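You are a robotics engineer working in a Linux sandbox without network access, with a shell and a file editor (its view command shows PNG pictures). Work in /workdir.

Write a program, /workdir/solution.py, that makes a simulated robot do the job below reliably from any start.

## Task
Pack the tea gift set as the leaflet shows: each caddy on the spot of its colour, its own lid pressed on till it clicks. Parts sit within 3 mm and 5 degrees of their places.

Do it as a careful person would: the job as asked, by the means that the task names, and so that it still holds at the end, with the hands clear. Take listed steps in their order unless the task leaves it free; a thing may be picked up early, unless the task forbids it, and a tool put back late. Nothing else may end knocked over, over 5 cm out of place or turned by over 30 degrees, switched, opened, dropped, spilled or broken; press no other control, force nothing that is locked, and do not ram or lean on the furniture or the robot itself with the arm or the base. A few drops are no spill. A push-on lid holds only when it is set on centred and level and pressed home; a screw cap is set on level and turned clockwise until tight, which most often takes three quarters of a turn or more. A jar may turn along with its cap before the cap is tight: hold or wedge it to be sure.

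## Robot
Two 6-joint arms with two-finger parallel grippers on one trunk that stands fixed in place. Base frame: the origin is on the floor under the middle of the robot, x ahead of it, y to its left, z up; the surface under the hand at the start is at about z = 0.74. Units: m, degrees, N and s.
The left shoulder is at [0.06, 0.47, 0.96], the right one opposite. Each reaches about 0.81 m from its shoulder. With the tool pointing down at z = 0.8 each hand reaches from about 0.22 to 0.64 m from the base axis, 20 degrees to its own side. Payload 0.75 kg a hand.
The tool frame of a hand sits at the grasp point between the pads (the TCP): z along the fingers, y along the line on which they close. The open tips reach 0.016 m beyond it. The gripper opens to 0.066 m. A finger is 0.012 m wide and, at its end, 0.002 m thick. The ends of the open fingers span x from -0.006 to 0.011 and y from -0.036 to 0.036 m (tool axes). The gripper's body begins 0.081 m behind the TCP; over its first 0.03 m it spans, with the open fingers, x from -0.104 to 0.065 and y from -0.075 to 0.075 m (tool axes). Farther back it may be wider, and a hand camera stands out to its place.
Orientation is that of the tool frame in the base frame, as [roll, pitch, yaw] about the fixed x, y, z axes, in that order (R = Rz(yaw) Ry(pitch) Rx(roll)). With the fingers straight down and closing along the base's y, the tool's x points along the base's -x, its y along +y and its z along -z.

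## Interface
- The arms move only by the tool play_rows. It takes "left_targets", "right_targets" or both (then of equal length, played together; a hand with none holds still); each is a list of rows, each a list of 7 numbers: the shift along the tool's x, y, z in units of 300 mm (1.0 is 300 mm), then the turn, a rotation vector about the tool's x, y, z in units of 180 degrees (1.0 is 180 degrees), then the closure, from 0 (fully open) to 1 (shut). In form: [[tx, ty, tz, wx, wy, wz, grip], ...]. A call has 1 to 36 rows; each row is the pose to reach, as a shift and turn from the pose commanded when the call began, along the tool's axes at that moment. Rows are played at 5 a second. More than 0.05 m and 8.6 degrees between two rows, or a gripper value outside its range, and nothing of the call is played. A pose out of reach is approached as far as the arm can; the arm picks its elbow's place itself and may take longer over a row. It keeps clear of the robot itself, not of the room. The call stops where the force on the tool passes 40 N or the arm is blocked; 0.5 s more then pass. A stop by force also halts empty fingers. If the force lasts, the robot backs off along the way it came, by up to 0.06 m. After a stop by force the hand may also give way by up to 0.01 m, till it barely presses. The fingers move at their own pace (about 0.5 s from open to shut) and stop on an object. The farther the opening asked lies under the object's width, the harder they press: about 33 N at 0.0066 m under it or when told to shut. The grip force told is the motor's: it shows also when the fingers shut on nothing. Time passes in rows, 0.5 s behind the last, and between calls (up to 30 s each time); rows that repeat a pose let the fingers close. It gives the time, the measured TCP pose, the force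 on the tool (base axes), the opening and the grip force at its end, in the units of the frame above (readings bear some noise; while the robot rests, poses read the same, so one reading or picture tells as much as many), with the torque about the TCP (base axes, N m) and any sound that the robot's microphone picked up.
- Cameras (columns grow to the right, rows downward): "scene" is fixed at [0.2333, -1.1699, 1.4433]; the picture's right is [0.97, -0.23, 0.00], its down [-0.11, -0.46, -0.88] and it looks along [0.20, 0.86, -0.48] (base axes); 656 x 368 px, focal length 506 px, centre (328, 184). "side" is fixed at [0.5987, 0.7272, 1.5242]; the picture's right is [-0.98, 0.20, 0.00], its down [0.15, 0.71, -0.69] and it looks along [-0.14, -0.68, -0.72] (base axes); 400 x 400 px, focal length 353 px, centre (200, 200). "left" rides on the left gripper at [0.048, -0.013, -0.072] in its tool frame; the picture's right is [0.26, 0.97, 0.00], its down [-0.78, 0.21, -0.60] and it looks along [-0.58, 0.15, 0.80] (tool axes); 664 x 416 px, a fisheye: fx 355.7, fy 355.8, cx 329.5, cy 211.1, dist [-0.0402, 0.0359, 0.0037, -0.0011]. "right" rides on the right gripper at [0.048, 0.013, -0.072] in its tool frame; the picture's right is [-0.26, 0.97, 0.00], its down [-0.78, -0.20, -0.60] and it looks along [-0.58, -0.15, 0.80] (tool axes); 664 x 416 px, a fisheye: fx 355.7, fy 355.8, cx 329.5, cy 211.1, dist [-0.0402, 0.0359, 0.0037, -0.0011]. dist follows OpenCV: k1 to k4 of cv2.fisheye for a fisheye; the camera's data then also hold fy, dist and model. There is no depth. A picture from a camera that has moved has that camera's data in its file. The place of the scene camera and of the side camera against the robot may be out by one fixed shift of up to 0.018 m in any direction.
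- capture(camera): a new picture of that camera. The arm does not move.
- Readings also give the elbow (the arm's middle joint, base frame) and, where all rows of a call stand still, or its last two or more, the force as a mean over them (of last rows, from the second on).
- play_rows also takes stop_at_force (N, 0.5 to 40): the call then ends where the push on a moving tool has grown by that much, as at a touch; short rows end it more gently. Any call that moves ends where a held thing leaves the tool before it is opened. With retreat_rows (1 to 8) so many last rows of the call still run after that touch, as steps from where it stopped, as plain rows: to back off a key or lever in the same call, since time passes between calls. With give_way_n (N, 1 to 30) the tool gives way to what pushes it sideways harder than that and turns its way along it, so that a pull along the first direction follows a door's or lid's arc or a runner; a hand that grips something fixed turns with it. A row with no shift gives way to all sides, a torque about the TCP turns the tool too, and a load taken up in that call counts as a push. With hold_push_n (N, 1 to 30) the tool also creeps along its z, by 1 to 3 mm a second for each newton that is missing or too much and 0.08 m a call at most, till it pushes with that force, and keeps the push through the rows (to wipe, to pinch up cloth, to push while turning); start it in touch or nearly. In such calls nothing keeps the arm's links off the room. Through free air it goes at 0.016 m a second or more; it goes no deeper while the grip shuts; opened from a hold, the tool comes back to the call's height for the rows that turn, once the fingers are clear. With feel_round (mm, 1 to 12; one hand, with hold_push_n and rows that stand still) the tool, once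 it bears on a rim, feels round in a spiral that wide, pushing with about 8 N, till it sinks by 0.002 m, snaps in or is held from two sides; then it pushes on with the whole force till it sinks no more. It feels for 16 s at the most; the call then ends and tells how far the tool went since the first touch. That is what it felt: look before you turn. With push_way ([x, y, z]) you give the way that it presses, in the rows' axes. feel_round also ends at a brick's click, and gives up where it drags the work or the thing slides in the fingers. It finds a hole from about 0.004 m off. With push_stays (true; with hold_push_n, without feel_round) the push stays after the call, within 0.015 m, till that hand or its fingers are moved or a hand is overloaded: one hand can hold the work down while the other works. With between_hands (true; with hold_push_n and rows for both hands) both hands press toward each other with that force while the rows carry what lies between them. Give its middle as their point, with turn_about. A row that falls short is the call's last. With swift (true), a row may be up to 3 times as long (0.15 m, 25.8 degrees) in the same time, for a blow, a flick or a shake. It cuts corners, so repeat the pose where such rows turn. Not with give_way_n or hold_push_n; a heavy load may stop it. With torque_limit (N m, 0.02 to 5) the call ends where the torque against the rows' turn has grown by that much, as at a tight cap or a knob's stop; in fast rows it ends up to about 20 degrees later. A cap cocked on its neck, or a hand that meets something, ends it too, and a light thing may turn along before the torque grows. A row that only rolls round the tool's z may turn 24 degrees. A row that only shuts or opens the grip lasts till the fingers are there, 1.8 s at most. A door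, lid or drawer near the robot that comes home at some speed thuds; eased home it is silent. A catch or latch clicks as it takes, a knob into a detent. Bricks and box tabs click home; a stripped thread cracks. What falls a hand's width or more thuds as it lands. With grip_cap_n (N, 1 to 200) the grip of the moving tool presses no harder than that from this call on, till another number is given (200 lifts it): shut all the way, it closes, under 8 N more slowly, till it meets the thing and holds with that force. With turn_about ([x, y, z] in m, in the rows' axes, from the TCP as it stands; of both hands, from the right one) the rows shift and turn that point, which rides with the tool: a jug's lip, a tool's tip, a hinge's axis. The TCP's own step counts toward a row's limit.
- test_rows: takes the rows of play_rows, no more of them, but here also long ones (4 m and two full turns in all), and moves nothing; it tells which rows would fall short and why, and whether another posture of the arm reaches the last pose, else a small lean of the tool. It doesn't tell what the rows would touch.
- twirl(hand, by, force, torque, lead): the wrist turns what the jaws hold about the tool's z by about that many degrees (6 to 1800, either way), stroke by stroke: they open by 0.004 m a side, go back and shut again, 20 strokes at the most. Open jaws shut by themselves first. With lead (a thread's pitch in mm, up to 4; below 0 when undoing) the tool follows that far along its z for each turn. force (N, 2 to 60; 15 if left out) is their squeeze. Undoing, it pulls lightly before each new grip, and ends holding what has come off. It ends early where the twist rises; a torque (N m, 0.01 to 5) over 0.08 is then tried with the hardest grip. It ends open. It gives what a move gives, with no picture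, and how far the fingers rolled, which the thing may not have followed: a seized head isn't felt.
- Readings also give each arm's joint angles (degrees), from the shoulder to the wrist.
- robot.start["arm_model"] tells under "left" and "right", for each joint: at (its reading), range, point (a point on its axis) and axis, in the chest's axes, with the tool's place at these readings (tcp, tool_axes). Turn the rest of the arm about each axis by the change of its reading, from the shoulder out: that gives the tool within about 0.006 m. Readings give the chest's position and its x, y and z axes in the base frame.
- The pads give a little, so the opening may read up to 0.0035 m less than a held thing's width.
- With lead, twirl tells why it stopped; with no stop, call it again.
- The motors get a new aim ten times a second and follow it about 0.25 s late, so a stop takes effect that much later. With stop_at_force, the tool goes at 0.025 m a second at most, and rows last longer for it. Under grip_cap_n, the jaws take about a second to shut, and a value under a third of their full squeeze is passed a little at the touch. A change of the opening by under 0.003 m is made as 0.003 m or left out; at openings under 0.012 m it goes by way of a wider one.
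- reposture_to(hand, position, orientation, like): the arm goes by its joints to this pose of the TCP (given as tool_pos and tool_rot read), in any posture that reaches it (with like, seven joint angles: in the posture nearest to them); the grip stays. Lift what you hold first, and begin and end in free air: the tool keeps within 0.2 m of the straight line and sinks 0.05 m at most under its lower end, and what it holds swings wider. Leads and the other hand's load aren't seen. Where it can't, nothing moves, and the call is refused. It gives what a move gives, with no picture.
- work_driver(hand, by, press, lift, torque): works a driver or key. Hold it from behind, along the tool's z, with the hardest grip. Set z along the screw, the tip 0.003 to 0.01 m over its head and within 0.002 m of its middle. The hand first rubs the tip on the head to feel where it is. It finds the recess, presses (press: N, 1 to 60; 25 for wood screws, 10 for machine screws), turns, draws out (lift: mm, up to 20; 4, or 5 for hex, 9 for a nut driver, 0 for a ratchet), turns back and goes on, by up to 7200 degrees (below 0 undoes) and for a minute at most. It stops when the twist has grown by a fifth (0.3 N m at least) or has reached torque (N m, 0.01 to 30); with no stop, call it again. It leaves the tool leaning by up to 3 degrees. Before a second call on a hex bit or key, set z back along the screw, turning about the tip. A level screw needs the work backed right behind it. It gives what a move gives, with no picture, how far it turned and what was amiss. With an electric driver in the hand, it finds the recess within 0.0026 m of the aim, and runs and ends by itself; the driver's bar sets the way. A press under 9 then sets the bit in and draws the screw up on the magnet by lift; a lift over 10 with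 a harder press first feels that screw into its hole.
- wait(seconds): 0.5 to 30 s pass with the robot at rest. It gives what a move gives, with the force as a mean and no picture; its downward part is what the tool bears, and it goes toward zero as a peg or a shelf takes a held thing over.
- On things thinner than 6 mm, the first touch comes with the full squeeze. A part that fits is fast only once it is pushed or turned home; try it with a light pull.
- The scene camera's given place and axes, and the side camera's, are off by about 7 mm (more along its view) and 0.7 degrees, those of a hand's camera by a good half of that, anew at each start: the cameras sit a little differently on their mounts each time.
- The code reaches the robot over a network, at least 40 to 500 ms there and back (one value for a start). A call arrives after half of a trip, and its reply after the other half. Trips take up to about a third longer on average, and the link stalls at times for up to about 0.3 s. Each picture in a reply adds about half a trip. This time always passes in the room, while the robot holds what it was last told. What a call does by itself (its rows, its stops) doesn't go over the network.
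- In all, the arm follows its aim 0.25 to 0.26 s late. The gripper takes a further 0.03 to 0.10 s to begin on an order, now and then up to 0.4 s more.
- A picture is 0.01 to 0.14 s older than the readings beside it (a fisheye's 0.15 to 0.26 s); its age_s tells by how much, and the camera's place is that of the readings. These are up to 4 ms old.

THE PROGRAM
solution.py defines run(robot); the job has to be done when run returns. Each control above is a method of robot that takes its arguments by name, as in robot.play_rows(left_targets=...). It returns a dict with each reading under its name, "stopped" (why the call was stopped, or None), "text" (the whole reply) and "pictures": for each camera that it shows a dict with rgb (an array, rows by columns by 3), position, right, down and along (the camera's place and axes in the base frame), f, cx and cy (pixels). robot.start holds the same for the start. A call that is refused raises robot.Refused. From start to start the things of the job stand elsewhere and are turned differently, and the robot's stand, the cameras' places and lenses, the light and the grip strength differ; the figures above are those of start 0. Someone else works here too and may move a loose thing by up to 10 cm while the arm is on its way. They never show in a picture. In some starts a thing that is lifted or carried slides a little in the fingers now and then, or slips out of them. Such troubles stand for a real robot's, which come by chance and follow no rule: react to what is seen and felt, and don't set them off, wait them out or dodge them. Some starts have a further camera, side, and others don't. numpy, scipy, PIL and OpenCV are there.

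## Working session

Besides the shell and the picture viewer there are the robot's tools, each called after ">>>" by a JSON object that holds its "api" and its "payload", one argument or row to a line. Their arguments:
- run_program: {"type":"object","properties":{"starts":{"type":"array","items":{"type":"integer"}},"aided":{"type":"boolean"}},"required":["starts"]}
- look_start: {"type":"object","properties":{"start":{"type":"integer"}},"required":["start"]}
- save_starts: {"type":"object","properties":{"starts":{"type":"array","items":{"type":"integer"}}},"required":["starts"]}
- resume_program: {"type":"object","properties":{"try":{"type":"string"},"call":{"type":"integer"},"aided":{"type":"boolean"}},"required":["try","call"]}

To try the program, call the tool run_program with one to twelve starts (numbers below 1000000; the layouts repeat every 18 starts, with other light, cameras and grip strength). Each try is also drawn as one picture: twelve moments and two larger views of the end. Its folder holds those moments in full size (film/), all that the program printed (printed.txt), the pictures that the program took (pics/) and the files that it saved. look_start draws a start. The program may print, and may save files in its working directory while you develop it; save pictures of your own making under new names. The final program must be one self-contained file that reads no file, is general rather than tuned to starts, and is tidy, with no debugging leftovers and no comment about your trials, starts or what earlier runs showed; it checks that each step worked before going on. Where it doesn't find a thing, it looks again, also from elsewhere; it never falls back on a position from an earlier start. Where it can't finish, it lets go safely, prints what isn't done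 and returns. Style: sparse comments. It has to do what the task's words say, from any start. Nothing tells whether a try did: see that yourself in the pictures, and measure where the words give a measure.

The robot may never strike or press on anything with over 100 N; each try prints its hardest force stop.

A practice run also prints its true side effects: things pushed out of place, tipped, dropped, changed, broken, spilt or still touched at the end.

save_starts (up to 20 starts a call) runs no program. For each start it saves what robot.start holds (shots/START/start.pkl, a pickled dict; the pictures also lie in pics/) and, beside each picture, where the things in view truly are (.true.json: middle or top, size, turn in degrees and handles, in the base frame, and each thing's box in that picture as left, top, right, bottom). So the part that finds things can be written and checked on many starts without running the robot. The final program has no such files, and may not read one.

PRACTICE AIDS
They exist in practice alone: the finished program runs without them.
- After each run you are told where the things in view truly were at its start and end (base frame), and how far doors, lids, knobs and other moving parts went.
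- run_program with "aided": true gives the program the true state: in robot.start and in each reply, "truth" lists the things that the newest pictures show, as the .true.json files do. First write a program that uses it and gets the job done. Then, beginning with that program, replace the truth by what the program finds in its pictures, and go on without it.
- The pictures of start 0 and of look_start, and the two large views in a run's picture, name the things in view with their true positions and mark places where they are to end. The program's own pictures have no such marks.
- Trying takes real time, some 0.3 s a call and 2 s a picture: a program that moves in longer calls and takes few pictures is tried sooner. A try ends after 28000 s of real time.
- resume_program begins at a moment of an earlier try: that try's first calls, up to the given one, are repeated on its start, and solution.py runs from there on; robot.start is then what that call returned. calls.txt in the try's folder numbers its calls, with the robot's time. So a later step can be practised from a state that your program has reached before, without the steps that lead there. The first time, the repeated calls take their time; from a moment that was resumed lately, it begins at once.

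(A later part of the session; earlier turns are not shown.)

```bash
cd /workdir && cat src/g_search.py src/e_arm.py
```

```text
# ---------------------------------------------------------------- finding things

ROOM = np.array([(0.26, -0.68), (0.84, 0.62)])


def lattice(low, high, step):
    return np.stack(np.meshgrid(*(np.arange(a, b, step) for a, b in zip(low, high))), -1).reshape(-1, 2)


def overhang(mat, places):
    """How far places lie outside the mat, and the outward direction."""
    local = (places - mat.T[:2, 3]) @ mat.T[:2, :2]
    outside = (local - np.clip(local, MAT.shape.low[:2], MAT.shape.high[:2])) @ mat.T[:2, :2].T
    return np.linalg.norm(outside, axis=-1), unit(outside)


def level_poses(places, yaws, z=MAT_Z):
    poses = np.repeat([pose(R=rot_z(yaw)) for yaw in yaws], len(places), 0)
    poses[:, :2, 3], poses[:, 2, 3] = np.tile(places, (len(yaws), 1)), z
    return poses


def over_tray(tray, places):
    return np.all(np.abs((places - tray.T[:2, 3]) @ tray.T[:2, :2]) < [0.068, 0.134], -1)


def ground(world, places):
    """The height of the table, the mat or the tray's floor."""
    return np.where(overhang(world.mat, places)[0] > 0, TABLE_Z, MAT_Z + FLOOR * MM * over_tray(world.tray, places))


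def standing_poses(kind, world, places):
    """Round things on their foot: level, or leaning over the mat's edge."""
    out, direction = overhang(world.mat, places)
    foot = kind.shape.cones[0, 4]
    leaning = (out > 0) & (out < foot)
    tilt = leaning * np.arcsin((MAT_Z - TABLE_Z) / (foot + out))
    poses = level_poses(places, [0], np.where(leaning, MAT_Z - out * np.tan(tilt), ground(world, places)))
    poses[:, :3, :3] = Rotation.from_rotvec(np.cross(UP, np.pad(direction, ((0, 0), (0, 1)))) * tilt[:, None]).as_matrix()
    return poses


def lying_poses(kind, world, places):
    lying = pose(R=rot_y(87 if kind is CUP else 90))
    yaws = range(0, 360, 20)
    return level_poses(places, yaws, np.tile(ground(world, places), len(yaws)) + 23.7 * MM) @ lying @ pose(-kind.shape.middle)


def tilt_of(T):
    return angle(T[:3, 2], UP)


def aligned(kind, target, T):
    """The pose that looks the same as target and is nearest to T."""
    if kind.round:
        return pose(target[:3, 3], swing(T[:3, 2], target[:3, 2]) @ T[:3, :3])
    return target if target[:3, 0] @ T[:3, 0] > 0 else target @ pose(R=rot_z(180))


def upturned(kind, T):
    return T @ pose(kind.shape.middle, rot_x(180)) @ pose(-kind.shape.middle)


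def rest_spread(world, kind, T, across):
    """How uncertain a resting pose is; a thing that stands on flat ground can only be off along it."""
    edge = overhang(world.mat, T[:2, 3] + 0.018 * DIRECTIONS[44:56, :2])[0] if kind.round else np.zeros(1)
    if edge.max() > 0 and edge.min() < 0.013 and tilt_of(T) < 45:
        return spread(across, across, 2.5, 7, 7, 1)
    if tilt_of(T) > 2.5 or (kind is not TRAY and T[2, 3] > ground(world, T[:2, 3]) + 2.5 * MM):
        return spread(across, across, 3, *[8 if kind.round else 4] * 3)
    return spread(across, across, 0.15, 0.1, 0.1, 1 if kind.round else across)


def candidates(world, kind, low, high):
    """Sets of poses in which the kind may rest within a rectangle, the likelier set first."""
    if kind is TRAY or kind is COVER:
        yield level_poses(lattice(low, high, 0.014), range(0, 360 if kind is TRAY else 180, 8))
    elif not kind.round:
        places = lattice(low, high, 0.005)
        yield level_poses(places[overhang(world.mat, places)[0] == 0], range(0, 180, 10))
    else:
        yield standing_poses(kind, world, lattice(low, high, 0.005))
        if kind.family != "lid":
            yield lying_poses(kind, world, lattice(low, high, 0.009))


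def tumbled_poses(kind, views, low, high):
    """Poses of any tilt and height that the views bear out, bred in niches so that they stay varied; the best first."""
    count, shape = int(5e5 * np.prod(high - low)), kind.shape
    middles = RANDOM.uniform((*low, TABLE_Z), (*high, MAT_Z + 0.065 + kind.height / 2), (count, 3))
    turns = Rotation.random(count, RANDOM)
    if kind is COVER:
        turns = Rotation.from_rotvec(turns.as_rotvec() * [0.15, 0.15, 1])
    for step in (12, 8, 6, 4, 3, 2, 0):
        poses = np.tile(np.eye(4), (len(middles), 1, 1))
        poses[:, :3, :3], poses[:, :3, 3] = turns.as_matrix(), middles - turns.apply(shape.middle)
        possible = (poses[:, 2, :3] @ shape.skin(1).T).min(1) + poses[:, 2, 3] > TABLE_Z - 4 * MM
        possible &= (poses[:, 2, 2] > 0.85) | (kind is not COVER)
        order = np.argsort(np.where(possible, -agreement(views, shape, poses, 1 + step // 3, 400), 1))[:5000]
        niches = np.column_stack([np.round(middles[order] / 0.04), (poses[order, :3, 2] @ DIRECTIONS[::3].T).argmax(1)])
        best = order[np.sort(np.unique(niches, axis=0, return_index=True)[1])[:120]]
        steps = RANDOM.normal(size=(len(best) * 50, 6)) * np.tile(np.linspace(0, step, 50), len(best))[:, None]
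        middles = middles[best.repeat(50)] + steps[:, :3] * MM
        turns = Rotation.from_rotvec(steps[:, 3:] * 2 * DEG) * turns[best.repeat(50)]
    return poses[best]


def sharpen(views, kind, T):
    """The best-fitting level pose in the close neighbourhood of T."""
    for step in (3 * MM, 1.2 * MM):
        near = level_poses(lattice((-2 * step,) * 2, (2.1 * step,) * 2, step) * [2, 1], np.arange(-3, 4) * step * 500, 0)
        T = T @ near[agreement(views, kind.shape, T @ near).argmax()]
    return T


def taken(points, others):
    """Which points lie within other things."""
    inside = np.zeros(len(points), bool)
    for other in others:
        if other.kind not in (TABLE, MAT, TRAY, *HOLDERS.values()):
            inside |= other.shape.distance(apply(inv(other.world), points)) < 6 * MM
    return inside


def lacks_holder(world, kind, T):
    """Whether a divider at T stands on the mat, as only a holder lets it, and no holder is known there."""
    standing = kind in HOLDERS and tilt_of(T) < 3 and abs(T[2, 3] - MAT_Z) < 3 * MM
    return standing and all(norm(holder.T[:3, 3] - T[:3, 3]) > 0.03 for holder in world.all("holder"))


def settle_in(world, kind, views, T):
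    """Fits the kind to the views from near T; gives the share of its edges that they show, and the pose."""
    thing = Thing(kind, T if kind.round else sharpen(views, kind, T))
    showing = [view for view in views if view.shows(thing) and norm(view.eye - thing.centre) < 0.5]
    reach = min(22, 3 + 1.8 / min([norm(view.eye - thing.centre) for view in showing], default=1))
    bodies = [thing, Frame(pose(), thing, HOLDERS[kind].shape)] if lacks_holder(world, kind, T) else [thing]
    scene = bodies + world.standing()
    if kind is TRAY:
        # The tray is sought before the camera's tilt and height are known.
        edges, _ = fit(showing, [thing], {thing: 30}, [thing], spread(15, 15, 20, 5, 5, 5))
    else:
        edges, _ = fit(showing, scene, dict.fromkeys(bodies, reach), [thing], rest_spread(world, kind, thing.T, 4))
    if kind.round and tilt_of(thing.T) < 45 and overhang(world.mat, thing.T[:2, 3])[0] > 0:
        thing.T = standing_poses(kind, world, thing.T[None, :2, 3])[0]
        edges, _ = fit(showing, scene, {thing: 5}, [thing], spread(2, 2, 1, 3, 3, 1))
    return sum(edge.matched(1.8) for edge in edges) / (sum(edge.expected for edge in edges) + 15), thing.T


def likeliest(kind, views, T):
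    """The kind's colour variant that the views bear out best at T."""
    variants = next((kinds.values() for kinds in (CADDIES, CLOSED, LIDS) if kind in kinds.values()), [kind])
    return max(variants, key=lambda variant: agreement(views, variant.shape, T[None])[0])


def sightings(world, kind, views, count, low, high, tumbled=False):
    """Up to count poses within a rectangle at which both colours and edges show a thing of the kind, the best first."""
    found = []

    def try_out(T, handicap=0.0):
        share, T = settle_in(world, kind, views, T)
        colours = agreement(views, kind.shape, T[None])[0]
        if (colours > 0.05 or kind not in HOLDERS) and likeliest(kind, views, T) is kind:
            found.append((share + colours - handicap, share, T))

    def enough(least):
        return sum(share > least for _, share, _ in found) >= count

    def vacant(poses):
        return poses[~taken(poses[:, :3, :3] @ kind.shape.middle + poses[:, :3, 3], world.standing())]

    for poses in map(vacant, candidates(world, kind, low, high)):
        if len(poses) > 5000:
            poses = poses[np.argsort(-agreement(views, kind.shape, poses, 6))[:4000]]
        middles, scores = poses[:, :3, :3] @ kind.shape.middle + poses[:, :3, 3], agreement(views, kind.shape, poses)
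        for _ in range(2 * count + 2):
            if np.any(scores > 0.005) and not enough(0.8):
                best = scores.argmax()
                scores[np.linalg.norm(middles - middles[best], axis=1) < 0.03] = -1
                try_out(poses[best])
        if enough(0.72):
            break
    if tumbled and not enough(0.8):
        for T in vacant(tumbled_poses(kind, views, low, high))[:12]:
            try_out(T, 0.08)
    if tumbled and found and kind in HOLDERS:
        for shift, turned in itertools.product((0, -0.02, 0.02), (True, False)):
            T = max(found, key=lambda f: f[0])[2] @ pose([shift, 0, 0])
            try_out(upturned(kind, T) if turned else T, 0.08)
    best = []
    for _, share, T in sorted(found, key=lambda f: -f[0]):
        apart = all(norm(apply(T, kind.shape.middle) - apply(other, kind.shape.middle)) > 0.03 for other in best)
        if apart and share > (0.45 if world.tray else 0.7):
            best.append(T)
    return best[:count]

# ---------------------------------------------------------------- arms

LINKS = np.array([(0, 0, 0), (0.06, 0, 0.3), (0, 0, 0.3), (0, 0, 0), (0, 0, 0), (0, 0, 0.1997)])
AXES = (2, 1, 1, 2, 1, 2)
LIMITS = np.array([(-120, 120), (-60, 67), (20, 160), (-150, 150), (10, 120), (-166, 166)]) * DEG
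SPAN = 0.598
STIFFNESS = np.array([45.0, 265.0, 300.0, 15.0, 100.0, 15.0])
LAG = np.array([[0.12, 2.2, 0.92, 0.2, 0.25, 0.18], [-0.12, 0.33, 0.08, -0.2, -0.25, -0.18]]) * DEG
JITTER = np.array([0.05, 0.16, 0.1, 0.08, 0.12, 0.08]) * DEG
COMMAND_NOISE = np.array([0.6 * MM] * 3 + [0.1 * DEG] * 3)
RANDOM = np.random.default_rng(1)
OPEN = 0.066
PAD = np.array([4.3, 0, 12]) * MM


def chain(q):
    """Joint axes, points on them and the tool's pose, seen from the shoulder."""
    R, p, axes, points = np.eye(3), np.zeros(3), [], []
    for value, axis, link in zip(q, AXES, LINKS):
        axes.append(R[:, axis])
        points.append(p)
        R = R @ rot(value * np.eye(3)[axis])
        p = p + R @ link
    return np.array(axes), np.array(points), pose(p, R)


def jacobian(q, offset=(0, 0, 0)):
    axes, points, T = chain(q)
    return np.vstack([np.cross(axes, T[:3, 3] + offset - points).T, axes.T])


def scatter(q):
    """The covariance of where the joints come to rest for one and the same command."""
    back = np.linalg.pinv(jacobian(q), 1e-3) * COMMAND_NOISE
    return back @ back.T + np.diag(JITTER ** 2)


def solve(T):
    """Elbow-up joint angles for a tool pose seen from the shoulder, and the wrist's distance."""
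    wrist = T[:3, 3] - LINKS[5, 2] * T[:3, 2]
    upper, fore, crank = norm(LINKS[1]), LINKS[2, 2], math.atan2(LINKS[1, 0], LINKS[1, 2])
    span, yaw = norm(wrist), math.atan2(wrist[1], wrist[0])
    bend = math.acos(max(-1.0, min(1.0, (span ** 2 - upper ** 2 - fore ** 2) / (2 * upper * fore))))
    pitch = math.atan2(norm(wrist[:2]), wrist[2]) - math.atan2(fore * math.sin(bend), upper + fore * math.cos(bend))
    M = (rot([0, 0, yaw]) @ rot([0, pitch + bend, 0])).T @ T[:3, :3]
    return np.array([yaw, pitch - crank, bend + crank, math.atan2(M[1, 2], M[0, 2]),
                     math.acos(max(-1.0, min(1.0, M[2, 2]))), math.atan2(M[2, 1], -M[2, 0])]), span


def tool(azimuth, lean, roll=0.0):
    """Fingers pointing down, then leaned toward the azimuth; the camera is on the lower side."""
    return rot_z(azimuth) @ rot_y(-lean) @ np.diag([-1.0, 1.0, -1.0]) @ rot_z(roll)


def closure(opening):
    return float(np.clip((OPEN - opening) / OPEN, 0, 1))


def eased(count):
    u = np.arange(1, count + 1) / count
    return u - 0.6 * np.sin(2 * np.pi * u) / (2 * np.pi)


class Arm:
    """One arm: its calibration, its hand, and motion that makes up for joint friction and sag."""

    def __init__(self, robot, side):
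        self.robot, self.side = robot, side
        self.sign = sign = 1 if side == "left" else -1
        self.shoulder = np.array([0.06, 0.47 * sign, 0.96])
        right, along = unit([0.256 * sign, 0.9667, 0.0004]), unit([-0.5766, 0.1528 * sign, 0.8026])
        down = unit(np.cross(along, right))
        self.mount = pose([0.0482, -0.0128 * sign, -0.0716], np.column_stack([np.cross(down, along), down, along]))
        self.camera = self.mount.copy()
        self.offsets, self.base, self.flange = np.zeros(6), pose(self.shoulder), pose()
        self.lag = LAG.copy()
        self.held, self.grip, self.gain, self.sounds = None, 0.0, np.ones(3), ""
        self.low, self.span, self.bias = False, OPEN, np.zeros(3)
        self.read(robot.start)
        self.command, self.synced = chain(self.q - self.trail(self.q))[2], False

    def read(self, reply):
        R = Rotation.from_euler("xyz", reply[self.side + "_tool_rot"], degrees=True).as_matrix()
        self.width, self.force = reply[self.side + "_width"], np.array(reply[self.side + "_ft_force"])
        self.reply = reply
        self.place(pose(reply[self.side + "_tool_pos"] + self.bias, R))

    def refine(self, reading):
        """Takes the finer reading that comes with a picture."""
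        self.bias += 0.15 * np.clip(reading[:3, 3] - self.shoulder - chain(self.q)[2][:3, 3], -MM, MM)
        self.place(reading)

    def place(self, reading):
        self.q = solve(shifted(reading, -self.shoulder))[0]
        self.hand = Frame(self.true(self.q))
        if self.held:
            self.held.parent = self.hand

    def fingers(self):
        return [Frame(pose([0, sign * self.width / 2, 0]), self.hand, FINGERS[sign]) for sign in (-1, 1)]

    def body(self):
        elbow, wrist = apply(self.base, chain(self.q)[1][2:4])
        return [*self.fingers(), Frame(pose(), self.hand, PALM), Frame(pose(elbow, swing(UP, wrist - elbow)), None, FOREARM)]

    def holds(self):
        """Whether the fingers still stand on what they gripped."""
        return self.width > self.span - min(0.6 * self.span, 6 * MM) and self.reply[self.side + "_finger_force"] > 3

    def clicked(self):
        return "snap" in self.sounds or "click" in self.sounds

    def true(self, q):
        return self.base @ chain(q + self.offsets)[2] @ self.flange

    def joints(self, T, margin=0.0):
        """Readings at which the hand truly is at T, or None where it can't be."""
        q, span = solve(inv(self.base) @ T @ inv(self.flange))
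        q = q - self.offsets
        if span > SPAN - margin or np.any(q < LIMITS[:, 0]) or np.any(q > LIMITS[:, 1]):
            return None
        return q

    def sensitivity(self, q):
        """How the true hand pose changes with the joint offsets, the base and the flange."""
        T = self.true(q)
        return np.hstack([np.kron(np.eye(2), self.base[:3, :3]) @ jacobian(q + self.offsets),
                          carrying(T[:3, 3] - self.base[:3, 3]), np.kron(np.eye(2), T[:3, :3])])

    def correct(self, step):
        self.offsets = self.offsets + step[:6]
        self.base, self.flange = nudged(self.base, step[6:12]), nudged(self.flange, step[12:])

    def sync(self):
        """Makes the commanded pose known again."""
        T = chain(self.q - self.trail(self.q))[2]
        turn = Rotation.from_matrix(T[:3, :3]).as_euler("xyz", degrees=True)
        with contextlib.suppress(self.robot.Refused):
            self.read(self.robot.reposture_to(hand=self.side, position=(T[:3, 3] + self.shoulder).tolist(),
                                              orientation=turn.tolist()))
            self.command, self.synced = T, True

    def play(self, aims):
        """Commands a sequence of joint angles; tells whether all of it was played."""
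        poses, last = [], solve(self.command)[0]
        for aim in aims:
            step = gap(chain(aim)[2], chain(last)[2])
            count = math.ceil(max(norm(step[:3]) / 0.04, norm(step[3:]) / (7 * DEG), 0.5))
            poses += [chain(last + (aim - last) * (k + 1) / count)[2] for k in range(count)]
            last = aim
        for first in range(0, len(poses), 36):
            batch = poses[first:first + 36]
            steps = [inv(self.command) @ T for T in batch]
            rows = [[*map(float, S[:3, 3] / 0.3), *map(float, rotvec(S[:3, :3]) / np.pi), self.grip] for S in steps]
            try:
                self.read(self.robot.play_rows(**{self.side + "_targets": rows}))
            except self.robot.Refused:
                return False
            self.command = batch[-1]
            self.sounds += str(self.reply.get("heard", ""))
            if self.reply["stopped"]:
                self.command, self.synced = chain(self.q - self.trail(self.q))[2], False
                return False
        return True

    def yielding(self, q, force, point):
        """How far the joints give when the tool presses with a force at a point of its frame."""
        return jacobian(q, chain(q)[2][:3, :3] @ point)[:3].T @ force / STIFFNESS

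    def trail(self, q, way=np.zeros(6)):
        """How far the joints stay off their command after moving the given way."""
        lag = self.lag.mean(0) + way * (self.lag[1] - self.lag[0]) / 2
        lag[1] *= max(0.5, norm(chain(q)[1][3, :2]) / 0.52)
        if self.held:
            lag += self.yielding(q, -self.held.kind.weight * UP, self.held.T[:3, 3])
        return lag

    def relearn(self, aim, way):
        """Refines the friction of the joints that have just moved through free air."""
        moved = np.flatnonzero(way)
        miss, doubt = (self.q - aim - self.trail(self.q, way))[moved], np.diag(JITTER[moved] ** 2) / 2
        step = doubt @ np.linalg.solve(scatter(self.q)[np.ix_(moved, moved)] + doubt, np.clip(miss, -DEG, DEG))
        self.lag[:, moved] += step * (0.7 + 0.3 * np.outer([-1, 1], way[moved]))
        self.lag = np.clip(self.lag, LAG - 0.8 * DEG, LAG + 0.8 * DEG)

    def follow(self, path, free=True, hold=2):
        """Leads the joints along a path, each commanded ahead by its friction."""
        at, way, aims = self.q.copy(), np.zeros(6), []
        for q in path:
            moves = np.abs(q - at) > 0.05 * DEG
            way, at = np.where(moves, np.sign(q - at), way), np.where(moves, q, at)
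            aims.append(q - self.trail(q, way))
        done = self.play(aims + aims[-1:] * hold)
        if done and free:
            self.relearn(aims[-1], way)
        return done

    def line(self, start, end, step):
        """Joint angles along the straight way between two poses, or None where it leaves the reach."""
        way = gap(end, start)
        count = math.ceil(max(norm(way[:3]) / step, norm(way[3:]) / (5 * DEG), 0.5))
        path = [self.joints(nudged(start, way * u), -0.004) for u in eased(count)]
        return None if any(q is None for q in path) else path

    def move(self, T, step=0.02, **options):
        path = self.line(self.true(self.q), T, step)
        return path is not None and self.follow(path, **options)

    def marks(self):
        """The points of the hand's frame that have to be exact: the fingertips, or the foot of what they hold."""
        if not self.held:
            return PAD[None]
        ends = [0] if self.held.kind.round else [-1, 1]
        return apply(self.held.T, np.outer(ends, [self.held.shape.high[0], 0, 0]))

    def miss(self, T):
        """How far the marks are from where they would be at T: across and up."""
        off = apply(self.hand.T, self.marks()) - apply(T, self.marks())
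        return np.linalg.norm(off[:, :2], axis=1).max(), off[:, 2].mean()

    def nudge(self, T, upward):
        """One short row, aimed so that friction and noise most likely leave the marks at T; upward weighs their height."""
        start, goal = self.q, self.joints(T, -0.004)
        if goal is None:
            return False
        weights = np.vstack([*(jacobian(goal, T[:3, :3] @ mark)[:3] * [[1], [1], [upward]] for mark in self.marks()),
                             0.04 * jacobian(goal)[3:]]) / MM
        noise = RANDOM.multivariate_normal(np.zeros(6), scatter(goal), 64)
        low, high = self.trail(goal, np.ones(6)), self.trail(goal, -np.ones(6))
        aim = goal - self.trail(goal, np.clip((goal - start) / (0.3 * DEG), -1, 1))
        width = np.abs(high - low) / 3 + 0.1 * DEG
        for _ in range(6):
            aims = aim + width * RANDOM.normal(size=(100, 6))
            pulls = aims[:, None] + np.vstack([noise, -noise])
            errors = np.square((np.clip(start, pulls + low, pulls + high) - goal) @ weights.T).sum(2)
            best = aims[np.argsort((errors / (errors + 1.5)).mean(1))[:14]]
            aim, width = best.mean(0), 1.2 * best.std(0)
        done = self.play([aim] * 3)
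        if done:
            self.relearn(aim, np.sign(self.q - start) * (np.abs(self.q - start) > 0.2 * DEG))
        return done

    def settle(self, T, across, up):
        """Goes straight to T and corrects what is left over, till the marks are within so much across and up."""
        for _ in range(12):
            miss, turn = self.miss(T), norm(gap(self.hand.T, T)[3:]) / DEG
            if miss[0] < across and abs(miss[1]) < up and turn < 1.5:
                break
            if not (self.nudge(T, min(1, across / up)) if norm(miss) < 8 * MM else self.move(T, 0.012)):
                return False
        return True

    def press(self, T, force, point):
        """Goes straight to T and bears down there with a force, at a point of the tool's frame."""
        path = self.line(self.true(self.q), T, 0.005)
        if path is None:
            return False
        give, rows = self.yielding(path[-1], -force * UP, point), math.ceil(force / 3)
        return self.follow(path + [path[-1] + give * (k + 1) / rows for k in range(rows)], free=False, hold=3)

    def rest(self):
        """Takes the load off the tool where it stands."""
        return self.follow([self.q], free=False)

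    def jaws(self, opening):
        self.grip = closure(opening)
        return self.play([self.q - self.trail(self.q)] * 3)
```

```bash
cd /workdir && cat src/h_plan.py src/d_models.py
```

```text
# ---------------------------------------------------------------- grips and ways

TIP = np.array([(-1.2, 0, 16.75), (8.8, 0, 16.75)]) * MM
SPARE = 16 * MM
PALM_SKIN = PALM.skin(0.018)
FINGER_SKINS = {sign: shape.skin(0.006) for sign, shape in FINGERS.items()}


class Grip:
    """The hand's pose in a thing's frame, the thing's width there, and how much the grip is disliked."""

    def __init__(self, R, point, width, cost, by_tips=True, frame=pose()):
        T = pose(np.multiply(point, MM) - R @ PAD, R)
        if by_tips:
            T[2, 3] += point[2] * MM - apply(T, TIP)[:, 2].min()
        self.T, self.width, self.cost = frame @ T, width * MM, cost
        self.from_above, self.by_edges = tilt_of(self.T) > 120, abs(self.T[2, 1]) > 0.99


def grips_for(kind, tumbled=False):
    def dislike(lean):
        return (lean / 50) ** 2 + 0.3 * (lean < 0)

    leans = (0, 10, 20, 28, 35, 41, 47, 53, -15, -30, -45)
    if kind is COVER:
        return [Grip(rot_x(across) @ tool(0, along), (0, 0, 98.5), 12, dislike(along) + (across / 35) ** 2, False)
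                for along in (0, 15, 28, 40, 50, -20, -35) for across in (0, 15, -15, 28, -28, 38, -38)]
    if not kind.round:
        offsets = (33, -33, -50, -84, -100, -110, 100) if kind is LONG else (26, -26, -38, -48)
        grips = [Grip(tool(0, lean), (x, 0, z), 3, dislike(lean) + abs(x) / 100 + (z - 19) / 4)
                 for lean in leans for x in offsets for z in (19, 23)[:1 + (lean > 40)]]
        flat = pose(kind.shape.middle, rot_x(90))
        return grips + [Grip(tool(0, lean), (x, 0, 3.5), 31.7, 1 + 3 * dislike(lean) + abs(x) / 200, frame=flat)
                        for lean in (0, 15, 28, 40, -20) for x in ((40, 95, -40, -95) if kind is LONG else (42, -42))
                        if tumbled]
    width, lid = 2000 * kind.shape.high[0] - (kind is CUP), kind.family == "lid"
    grips = [Grip(tool(0, lean), (0, 0, 3 if lid else 34), width, dislike(lean)) for lean in leans]
    if kind.family == "caddy":
        grips += [Grip(tool(0, lean), (0, 0, 40), width, dislike(lean) + 0.7) for lean in (28, 35, 41, 47)]
    if tumbled:
        grips += [Grip(tool(0, lean), (0, 0, 7 if lid else 25), width, 1, False)
                  for lean in (70, 90, 110, 130, -70, -90, -110, -130)]
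        upended = pose(kind.height * UP, rot_x(180))
        grips += [Grip(tool(0, lean), (0, 0, 3 if lid else 18), width, 1.5, frame=upended) for lean in (0, 20, 35, 47)]
    return grips


def hand_skin(opening):
    """Points on the hand, and the room that each should keep."""
    points = np.vstack([PALM_SKIN, *(skin + [0, sign * opening / 2, 0] for sign, skin in FINGER_SKINS.items())])
    return points, 1 * MM + 0.045 * (TIP[0, 2] - points[:, 2])


class Obstacles:
    def __init__(self, bodies):
        self.bodies = [(inv(body.world), body.shape) for body in bodies]

    def slack(self, T, points, margins):
        """The least room beyond their margins that points carried at T keep, up to 2 cm."""
        points, least = apply(T, points), 0.02
        low, high = points.min(0), points.max(0)
        for back, shape in self.bodies:
            centre, extent = apply(back, (low + high) / 2), np.abs(back[:3, :3]) @ (high - low) / 2 + 0.03
            if np.all(centre + extent > shape.low) and np.all(centre - extent < shape.high):
                local = apply(back, points)
                near = np.all((local > shape.low - 0.03) & (local < shape.high + 0.03), 1)
                if near.any():
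                    least = min(least, (shape.distance(local[near]) - margins[near]).min())
        return least


def awkwardness(q):
    """Grows near the wrist's singularity, the ends of the joints' ranges and the end of the reach."""
    over = np.maximum([(26 - q[4] / DEG) / 14, (abs(q[5]) / DEG - 125) / 40, (abs(q[3]) / DEG - 100) / 40,
                       (42 - q[2] / DEG) / 14, (q[2] / DEG - 135) / 20, (q[1] / DEG - 58) / 9], 0)
    return np.square(over).sum() + 0.25 * (q[3] / (90 * DEG)) ** 2 + 0.05 * abs(q[5])


def backed(T, distance):
    return T @ pose([0, 0, -distance])


def reachable(arm, T):
    """T, drawn toward the shoulder as far as the reach asks."""
    wrist = backed(T, LINKS[5, 2])[:3, 3] - arm.base[:3, 3]
    return shifted(T, -unit(wrist * [1, 1, 0]) * 1.1 * max(0.0, norm(wrist) - SPAN + 0.005))


def opening_for(width, spare=SPARE):
    return min(OPEN, width + spare)


def stance(arm, kind, T, hold, opening, rise, obstacles, grace=0.0):
    """The cost and pose of the best way to have the hand at hold on the kind at T, with room to come and go."""
    options = []
    for yaw in range(0, 360, 15 if kind.round else 180):
        hand = T @ pose(R=rot_z(yaw)) @ hold
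        if hand[2, 2] < -0.3 and norm(backed(hand, LINKS[5, 2])[:3, 3] - arm.base[:3, 3]) < SPAN:
            joints = [arm.joints(hand, 0.003 - grace), arm.joints(shifted(hand, rise * UP), 0.002 - grace),
                      arm.joints(reachable(arm, backed(hand, 0.06)))]
            if all(q is not None for q in joints):
                options.append((sum(map(awkwardness, joints)) / 3, hand))
    best, skin = (np.inf, None), hand_skin(opening)
    for cost, hand in sorted(options, key=lambda option: option[0]):
        if cost >= best[0]:
            break
        room = obstacles.slack(hand, *skin)
        for later in (backed(hand, 0.02), backed(hand, 0.045), shifted(hand, 0.025 * UP)):
            room = room if room < -grace else min(room, obstacles.slack(later, *skin))
        ample = 1.5 * MM if kind.family == "lid" else 4 * MM
        cost += np.square(max(0.0, 1 - room / ample))
        if room >= -grace and cost < best[0]:
            best = cost, hand
    return best


def smooth(u):
    u = np.clip(u, 0, 1)
    return u * u * (3 - 2 * u)


def paced(path, step):
    """The joint path cut into rows that start and end gently."""
    path = np.array(path)
    places = np.array([chain(q)[2][:3, 3] for q in path])
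    effort = np.maximum(np.linalg.norm(np.diff(places, axis=0), axis=1) / step,
                        (np.abs(np.diff(path, axis=0)) / [1, 1, 1, 1.3, 1.3, 1.5]).max(1) / (150 * step * DEG))
    total = np.concatenate([[0], np.cumsum(effort + 1e-6)])
    marks = eased(math.ceil(total[-1]) + 1) * total[-1]
    return list(np.column_stack([np.interp(marks, total, column) for column in path.T]))


def arcs(arm, start, end, steady):
    """Joint paths from start to end, the flattest first; on steady ones the hand tips no more than it has to."""
    first, last = arm.true(start), arm.true(end)
    change = last[:3, :3] @ first[:3, :3].T
    tipping = swing(change.T @ UP, UP)
    twist = heading((change @ tipping.T)[:, 0])
    u = np.linspace(0, 1, 41)[1:]
    for lift, tuck in ((0, 0), (4, 0), (9, 0), (15, 0), (23, 0), (33, 0), (45, 0), (25, 20), (40, 30), (55, 45)):
        progress = smooth((u - 0.15) / 0.7) if lift else u
        path = start + np.outer(progress, end - start)
        path[:, 1] -= lift * DEG * smooth(u / 0.3) * smooth((1 - u) / 0.3)
        path[:, 2] += tuck * DEG * smooth(u / 0.4) * smooth((1 - u) / 0.4)
        if not steady:
            if np.all((path > LIMITS[:, 0]) & (path < LIMITS[:, 1])) or not lift:
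                yield list(path)
            continue
        for turn in (twist, twist - math.copysign(360, twist)):
            level = []
            for q, share in zip(path, progress):
                R = rot_z(share * turn) @ rot(share * rotvec(tipping)) @ first[:3, :3]
                level.append(arm.joints(backed(pose(backed(arm.true(q), LINKS[5, 2])[:3, 3], R), -LINKS[5, 2]), -0.004))
            if all(q is not None for q in level) and np.abs(np.diff(level, axis=0)).max() < 35 * DEG:
                yield level


def paths(arm, T):
    """Joint paths to T: plain arcs first, then arcs with a straight rise before and a straight descent after."""
    here = arm.true(arm.q)
    for steady, rises in itertools.product((True, False) if arm.held else (False,),
                                           ((0, 0), (0.04, 0), (0, 0.04), (0.04, 0.04), (0.09, 0.09))):
        out, back = (arm.line(H, reachable(arm, shifted(H, rise * UP)), 0.012) for H, rise in zip((here, T), rises))
        if out and back:
            for arc in arcs(arm, out[-1], back[-1], steady):
                yield [*out, *arc, *back[::-1], arm.joints(T)]


def way_to(arm, T, obstacles):
    """Joint rows that take the hand and its load to T through free air, or None."""
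    if arm.joints(T) is None:
        return None
    points, margins = hand_skin(arm.width)
    if arm.held:
        load = apply(arm.held.T, arm.held.shape.skin(0.015))
        points, margins = np.vstack([points, load]), np.concatenate([margins, np.full(len(load), 2 * MM)])
    ends = [(H[:3, 3], obstacles.slack(H, points, margins) - 3 * MM, apply(H, points)[:, 2].min() - 3 * MM)
            for H in (arm.true(arm.q), T)]
    for path in paths(arm, T):
        for q in path[::2] + path[1::2]:
            H = arm.true(q)
            need = min(0.014, *(room + 0.15 * norm(H[:2, 3] - at[:2]) for at, room, _ in ends))
            floor = min(MAT_Z + 0.075, *(low + max(0.0, norm(H[:2, 3] - at[:2]) - 0.025) for at, _, low in ends))
            if apply(H, points)[:, 2].min() < floor or obstacles.slack(H, points, margins) < need:
                break
        else:
            return paced([arm.q, *path], 0.025 if arm.held else 0.035)
    return None


def viewpoint(arm, target, distance, turn=0, lean=0, roll=0, floor=0.14):
    """A pose from which the hand's camera sees the target, with the hand at least floor above the mat."""
    for extra in range(0, 60, 5):
        R = tool(heading(target - arm.shoulder) + turn, lean + extra, roll)
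        T = pose(target - distance * R @ rot_y(-24) @ UP - R @ arm.mount[:3, 3], R)
        T[2, 3] += max(0.0, MAT_Z + floor - apply(T, hand_skin(OPEN)[0])[:, 2].min())
        if arm.joints(T, 0.004) is not None:
            return T
    return None


# One pick and place; onward lists the grips in which the other hand is to take the thing over.
Hop = collections.namedtuple("Hop", "cost arm grip hand opening target final onward")


def rise_for(kind, packed):
    """How far a thing goes straight up from, or down to, its place."""
    if kind is COVER:
        return 0.072 if packed else 0.03
    return 0.042 if packed and kind.family != "lid" else 0.03


def free_places(world, thing):
    """Level places on the mat with room around them for a round thing."""
    places = apply(world.mat.T, np.pad(lattice((-0.15, -0.42), (0.151, 0.421), 0.025), ((0, 0), (0, 1))))
    room = np.full(len(places), 0.06)
    for other in world.standing(thing):
        if other.kind not in (TABLE, MAT):
            for height in (0.006, 0.03):
                room = np.minimum(room, other.shape.distance(apply(inv(other.world), places + height * UP)))
    return places[room > 0.036], room[room > 0.036]


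def resting_places(world, thing, arm):
    """Poses in which the thing can stand for now, those handiest for the arm first."""
    if thing.kind in HOLDERS:
        return [holder.T for holder in world.all("holder")
                if holder.kind is HOLDERS[thing.kind] and not taken(holder.centre[None], world.standing(thing))[0]]
    if thing.kind is COVER:
        return [thing.origin]
    places = free_places(world, thing)[0]
    return [pose(place) for place in places[np.argsort(np.abs(np.linalg.norm(places - arm.shoulder, axis=1) - 0.47))]]


def meetings(world, giver, thing, hold, width, grips):
    """Ways for the other hand to take a thing over in free air: its pose, the grip and that hand's hold; the best first."""
    taker, obstacles = world.other(giver), Obstacles(world.standing(thing))
    fingers = [Frame(hold @ pose([0, sign * opening_for(width) / 2, 0]), None, FINGERS[sign]) for sign in (-1, 1)]
    hand = Obstacles([Frame(hold, None, PALM), *fingers])
    holds = [(grip, pose(R=rot_z(yaw)) @ grip.T) for grip in grips for yaw in range(0, 360, 30 if thing.kind.round else 180)]
    holds = [(grip, H) for grip, H in holds
             if all(hand.slack(backed(H, back), *hand_skin(opening_for(grip.width))) > 6 * MM for back in (0, 0.04))]
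    options, load = [], thing.shape.skin(0.03)
    for turn, lean, roll, *place in RANDOM.uniform((-70, 0, -180, 0.38, -0.08, 0.87), (70, 80, 180, 0.5, 0.08, 0.97), (2500, 6)):
        T = pose(place, tool(heading(place - giver.shoulder) + turn, lean, roll)) @ inv(hold)
        given = giver.joints(T @ hold, 0.01)
        for k in RANDOM.permutation(len(holds))[:0 if given is None else 12]:
            grip, H = holds[k]
            taken_at = [taker.joints(backed(T @ H, back), 0.01) for back in (0, 0.07)]
            if all(q is not None for q in taken_at):
                apart = giver.sign * (backed(T @ hold, 0.2) - backed(T @ H, 0.2))[1, 3]
                options.append((sum(map(awkwardness, [given, *taken_at])) + grip.cost + 8 * place[2] - 4 * apart, T, grip, H))
    for _, T, grip, H in sorted(options, key=lambda option: option[0]):
        rooms = [obstacles.slack(T, load, np.zeros(len(load))), *(obstacles.slack(T @ at, *hand_skin(OPEN)) for at in (hold, H))]
        if min(rooms) > 0.018:
            yield T, grip, H


class Routes:
    """The ways in which a thing can get to a goal; spare is the room between it and the fingers that come for it."""

    def __init__(self, world, thing, goal, whim=0.0, spare=SPARE):
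        self.world, self.thing, self.goal, self.spare = world, thing, goal, spare
        self.obstacles, self.tumbled = Obstacles(world.standing(thing)), tilt_of(thing.T) > 45
        self.keys = list(itertools.product(world.arms, grips_for(thing.kind, self.tumbled)))
        self.dislike = {key: key[1].cost + RANDOM.uniform(0, whim) for key in self.keys}
        self.there = self.rated(goal, self.keys, True)
        self.here = self.rated(thing.T, self.keys, over_tray(world.tray, thing.centre[:2]), spare)

    def rated(self, T, keys, packed=False, spare=SPARE):
        """The cost and the hand's pose for each arm and grip that works on the thing at T, the best first."""
        kind = self.thing.kind
        rating = {(arm, grip): stance(arm, kind, T, grip.T, opening_for(grip.width, spare), rise_for(kind, packed),
                                      self.obstacles) for arm, grip in keys}
        return dict(sorted(((key, value) for key, value in rating.items() if value[1] is not None),
                           key=lambda item: item[1][0] + self.dislike[item[0]]))

    def hop(self, key, cost, target, onward=()):
        arm, grip = key
        return Hop(cost + self.here[key][0], arm, grip, self.here[key][1], opening_for(grip.width, self.spare),
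                   target, target is self.goal, onward)

    def best(self):
        """The first hop of the best way, or None."""
        is_round = self.thing.kind.round
        hops = [self.hop(key, cost + self.dislike[key], self.goal) for key, (cost, _) in self.there.items()
                if key in self.here and not (is_round and self.tumbled)]
        if is_round and self.here and self.there and all(hop.cost >= 1.6 for hop in hops):
            hops += self.relays(bool(hops))
        return min(hops, key=lambda hop: hop.cost, default=None) or next(self.handovers(), None)

    def relays(self, optional):
        """Hops to places where a better grip can be had."""
        here, there, thing = self.here, self.there, self.thing
        places, room = free_places(self.world, thing)
        strain = sum(np.maximum(np.linalg.norm(places - next(iter(keys))[0].shoulder, axis=1) - 0.58, 0) ** 2
                     for keys in (here, there))
        righting = [key for key in here if key[1].from_above]
        hops, tried = [], []
        for place in places[np.argsort(20 * strain - 10 * room + 0.3 * np.linalg.norm(places - thing.centre, axis=1))]:
            if len(tried) >= (5 if optional or hops else 14) or (thing.kind.family == "lid" and not righting):
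                break
            if any(norm(place - other) < 0.04 for other in tried):
                continue
            tried.append(place)
            if righting:
                targets, firsts, seconds = [pose(place)], righting[:6], list(there)[:3]
            else:
                targets = lying_poses(thing.kind, self.world, place[None, :2])[::3]
                firsts, seconds = list(here)[:3], [key for key in self.keys if 115 < tilt_of(key[1].T) < 140]
            for target in targets:
                put, taken_up = self.rated(target, firsts), self.rated(target, seconds)
                later = [cost + self.dislike[key] + there.get(key, [0])[0] for key, (cost, _) in taken_up.items()]
                hops += [self.hop(key, cost + 0.5 * self.dislike[key] + min(later) + 1.5, target)
                         for key, (cost, _) in put.items() if later]
        return hops

    def handovers(self):
        """Hops in which the other hand takes the thing over, to the goal or else to a resting place."""
        for final, (giver, grip) in itertools.product((True, False), list(self.here)[:6]):
            taker = self.world.other(giver)
            keys = [key for key in self.keys if key[0] is taker and key[1].from_above]
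            for target in [self.goal] if final else resting_places(self.world, self.thing, taker)[:3]:
                onward = [key[1] for key in self.rated(target, keys, final)]
                if next(meetings(self.world, giver, self.thing, grip.T, grip.width, onward), None):
                    yield self.hop((giver, grip), 0, target, onward)

# ---------------------------------------------------------------- the parts of the set

PITCH = 66
FLOOR = 8
ROW = 33


class Kind:
    """What a thing is: its family and colour, its shape in its own frame and its weight in newtons."""

    def __init__(self, family, shape, weight=0.0, colour=""):
        self.family, self.shape, self.weight, self.colour = family, shape, weight, colour
        self.name = f"{colour} {family}".strip()
        self.round = family in ("caddy", "lid", "cup")
        self.height = shape.high[2]


def finger_shape(sign):
    shape = Shape().prism([(-1.2, 0, 16.75), (8.8, 0, 16.75), (8.8, sign * 1.65, 16.75), (-1.2, sign * 1.65, 16.75)],
                          [(-15.8, sign * 4, -25), (17.3, sign * 4, -25), (17.3, sign * 19.5, -25),
                           (-15.8, sign * 19.5, -25)], "finger")
    near = [(-16.8, 3.5, -24), (17.8, 3.5, -24), (17.8, 20, -24), (-16.8, 20, -24)]
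    far = [(-24, 3.5, -75), (31, 3.5, -75), (31, 25, -75), (-24, 25, -75)]
    shape.prism(np.multiply(near, [1, sign, 1]), np.multiply(far, [1, sign, 1]), "hidden", edges=False)
    knuckle = [(20, -39), (26, -44), (30.5, -51), (31.5, -57), (28, -64), (20, -64)]
    return shape.prism([(x, sign * 3.5, z) for x, z in knuckle], [(x, sign * 25, z) for x, z in knuckle],
                       "hidden", edges=False).done(2)


def palm_shape():
    shape = Shape().box((-30, 30), (-75, 75), (-115, -78), "hidden").box((-32, 32), (-32, 32), (-230, -115), "hidden")
    camera = [(56, -66), (68, -82), (52, -94), (40, -78)]
    shape.prism([(x, -26, z) for x, z in camera], [(x, 26, z) for x, z in camera], "hidden")
    return shape.box((-104, -45), (-26, 26), (-160, -105), "hidden").done(12)


def tray_shape(colours):
    shape = Shape().box((-75.8, 75.8), (-141.9, 141.9), (0, 7.9), "red")
    shape.box((-66.2, 66.2), (-132.2, 132.2), (7.9, FLOOR), "cream")
    profile = [(66.2, 132.2, 7.9), (70.2, 136.3, 7.9), (70.2, 136.3, 36.6), (67.6, 133.7, 39.6), (66.2, 132.2, 39.6)]
    for s in (-1, 1):
        shape.prism([(s * x, -y, z) for x, y, z in profile], [(s * x, y, z) for x, y, z in profile], "gold")
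        shape.prism([(-x, s * y, z) for x, y, z in profile], [(x, s * y, z) for x, y, z in profile], "gold")
        shape.box((-5.5, 5.5), (s * 127.7, s * 132.2), (FLOOR, 39.6), "hidden", edges=False)
        for y in (-PITCH, 0, PITCH):
            shape.box((s * 61.7, s * 66.2), (y - 5.5, y + 5.5), (FLOOR, 39.6), "hidden", edges=False)
    for k, colour in enumerate(colours):
        shape.cone((FLOOR, FLOOR + 0.05), (22.5, 22.5), colour, at=(ROW, (1.5 - k) * PITCH), rims=(1,))
    return shape.done(6)


def divider_shape(length, notches, from_top):
    def plate(outline):
        shape.prism([(x, -1.5, z) for x, z in outline], [(x, 1.5, z) for x, z in outline], "red")

    shape, cuts = Shape(), [-length / 2, *(n + d for n in notches for d in (-2, 2)), length / 2]
    for a, b in zip(cuts[::2], cuts[1::2]):
        sides = []
        for x, inward in ((a, 1), (b, -1)):
            if x in (cuts[0], cuts[-1]):
                side = [(2.2, 0), (0, 3), (0, 31.7)]
            else:
                side = [(0, 0), (0, 26), (1.8, 31.7)] if from_top else [(1.8, 0), (0, 5.7), (0, 31.7)]
            sides += [(x + inward * back, z) for back, z in side[::inward]]
        plate(sides)
    for n in notches:
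        low, high = (0, 15) if from_top else (16.5, 31.7)
        plate([(n - 2, low), (n + 2, low), (n + 2, high), (n - 2, high)])
    return shape.done(2)


def holder_shape(length):
    xs = (-length / 2, length / 2)
    return Shape().box(xs, (2.7, 10), (0, 12), "holder").box(xs, (-10, -2.7), (0, 12), "holder").done(5)


def caddy_shape(colour, closed):
    shape = Shape().cone((0, 7), (23.8, 23.8), colour, rims=(0,)).cone((7, 38), (23.8, 23.8), colour + " side", rims=())
    if closed:
        return shape.cone((38, 60.5), (23.8, 23.8), colour, rims=(1,)).cone((60.5, 61.4), (23.8, 23.2), colour).done(3)
    shape.cone((38, 47.5), (23.8, 23.8), colour, rims=(1,)).cone((47.5, 55), (22, 22), "tin", rims=(0,))
    return shape.cone((55, 57.2), (22, 20.3), "tin", top="mouth", rims=(1,)).done(3)


def lid_shape(colour):
    return Shape().cone((0, 13), (23.8, 23.8), colour).cone((13, 13.9), (23.8, 23.2), colour, rims=(1,)).done(3)


def cup_shape():
    shape = Shape().cone((0, 3), (15.9, 16.5), "china").cone((3, 13.1), (16.5, 23.1), "china", rims=(1,))
    shape.cone((13.1, 37.4), (23.1, 24.4), "china", rims=(1,)).cone((37.4, 40.5), (24.4, 24.6), "stripe", rims=(1,))
    shape.cone((40.5, 46.8), (24.6, 25), "china", top="rim", rims=(1,))
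    return shape.cone((46.8, 46.85), (22, 22), "bowl", rims=(1,)).done(3)


def cover_shape():
    shape = Shape().box((-140.1, 140.1), (-74.1, 74.1), (0, 69), "red")
    for s in (-1, 1):
        shape.box((-127.3, 127.3), (s * 12, s * 61.2), (69, 69.05), "any")
    turn = (np.arange(8) + 0.5) * np.pi / 4
    u, v = 6.2 * np.cos(turn), 6.2 * np.sin(turn)
    rings = [np.column_stack([x + u * math.cos(tilt * DEG), v, z + u * math.sin(tilt * DEG)])
             for x, z, tilt in ((44.3, 69, 0), (44.3, 85.5, 0), (40, 96, 45), (29.5, 100.3, 90))]
    rings += [ring * [-1, 1, 1] for ring in rings[::-1]]
    for near, far in zip(rings, rings[1:]):
        shape.prism(near, far, "gold")
    return shape.done(6)


FINGERS = {sign: finger_shape(sign) for sign in (-1, 1)}
PALM = palm_shape()
FOREARM = Shape().cone((-50, 340), (50, 50), "hidden").done(12)
TABLE = Kind("table", Shape().box((-205, 500), (-580, 1200), (-39, -9), "table", edges=False).done(12))
LEAFLET = Kind("leaflet", Shape().prism([(205, -330, -9), (480, -330, -9), (480, -330, 450), (350, -330, 450)],
                                        [(205, 170, -9), (480, 170, -9), (480, 170, 450), (350, 170, 450)],
                                        "any", edges=False).done(12))
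PLATFORM = Kind("platform", Shape().box((-200, 175), (-700, 700), (500, 840), "any", edges=False).done(12))
UNSEEN = Kind("unseen", Shape().box((250, 900), (-800, 800), (700, 860), "any", edges=False).done(12))
MAT = Kind("mat", Shape().box((-180, 180), (-450, 450), (-9, 0), "table", "mat").done(12))
TRAY = Kind("tray", tray_shape(["spot"] * 4))
LONG = Kind("long divider", divider_shape(263, (-PITCH, 0, PITCH), True), 0.2)
SHORT = Kind("short divider", divider_shape(130.6, (0,), False), 0.1)
HOLDERS = {LONG: Kind("holder", holder_shape(160)), SHORT: Kind("holder", holder_shape(80))}
CADDIES = {colour: Kind("caddy", caddy_shape(colour, False), 0.6, colour) for colour in COLOURS}
CLOSED = {colour: Kind("caddy", caddy_shape(colour, True), 0.7, colour) for colour in COLOURS}
LIDS = {colour: Kind("lid", lid_shape(colour), 0.1, colour) for colour in COLOURS}
CUP = Kind("cup", cup_shape(), 0.5)
COVER = Kind("cover", cover_shape(), 1.5)
```

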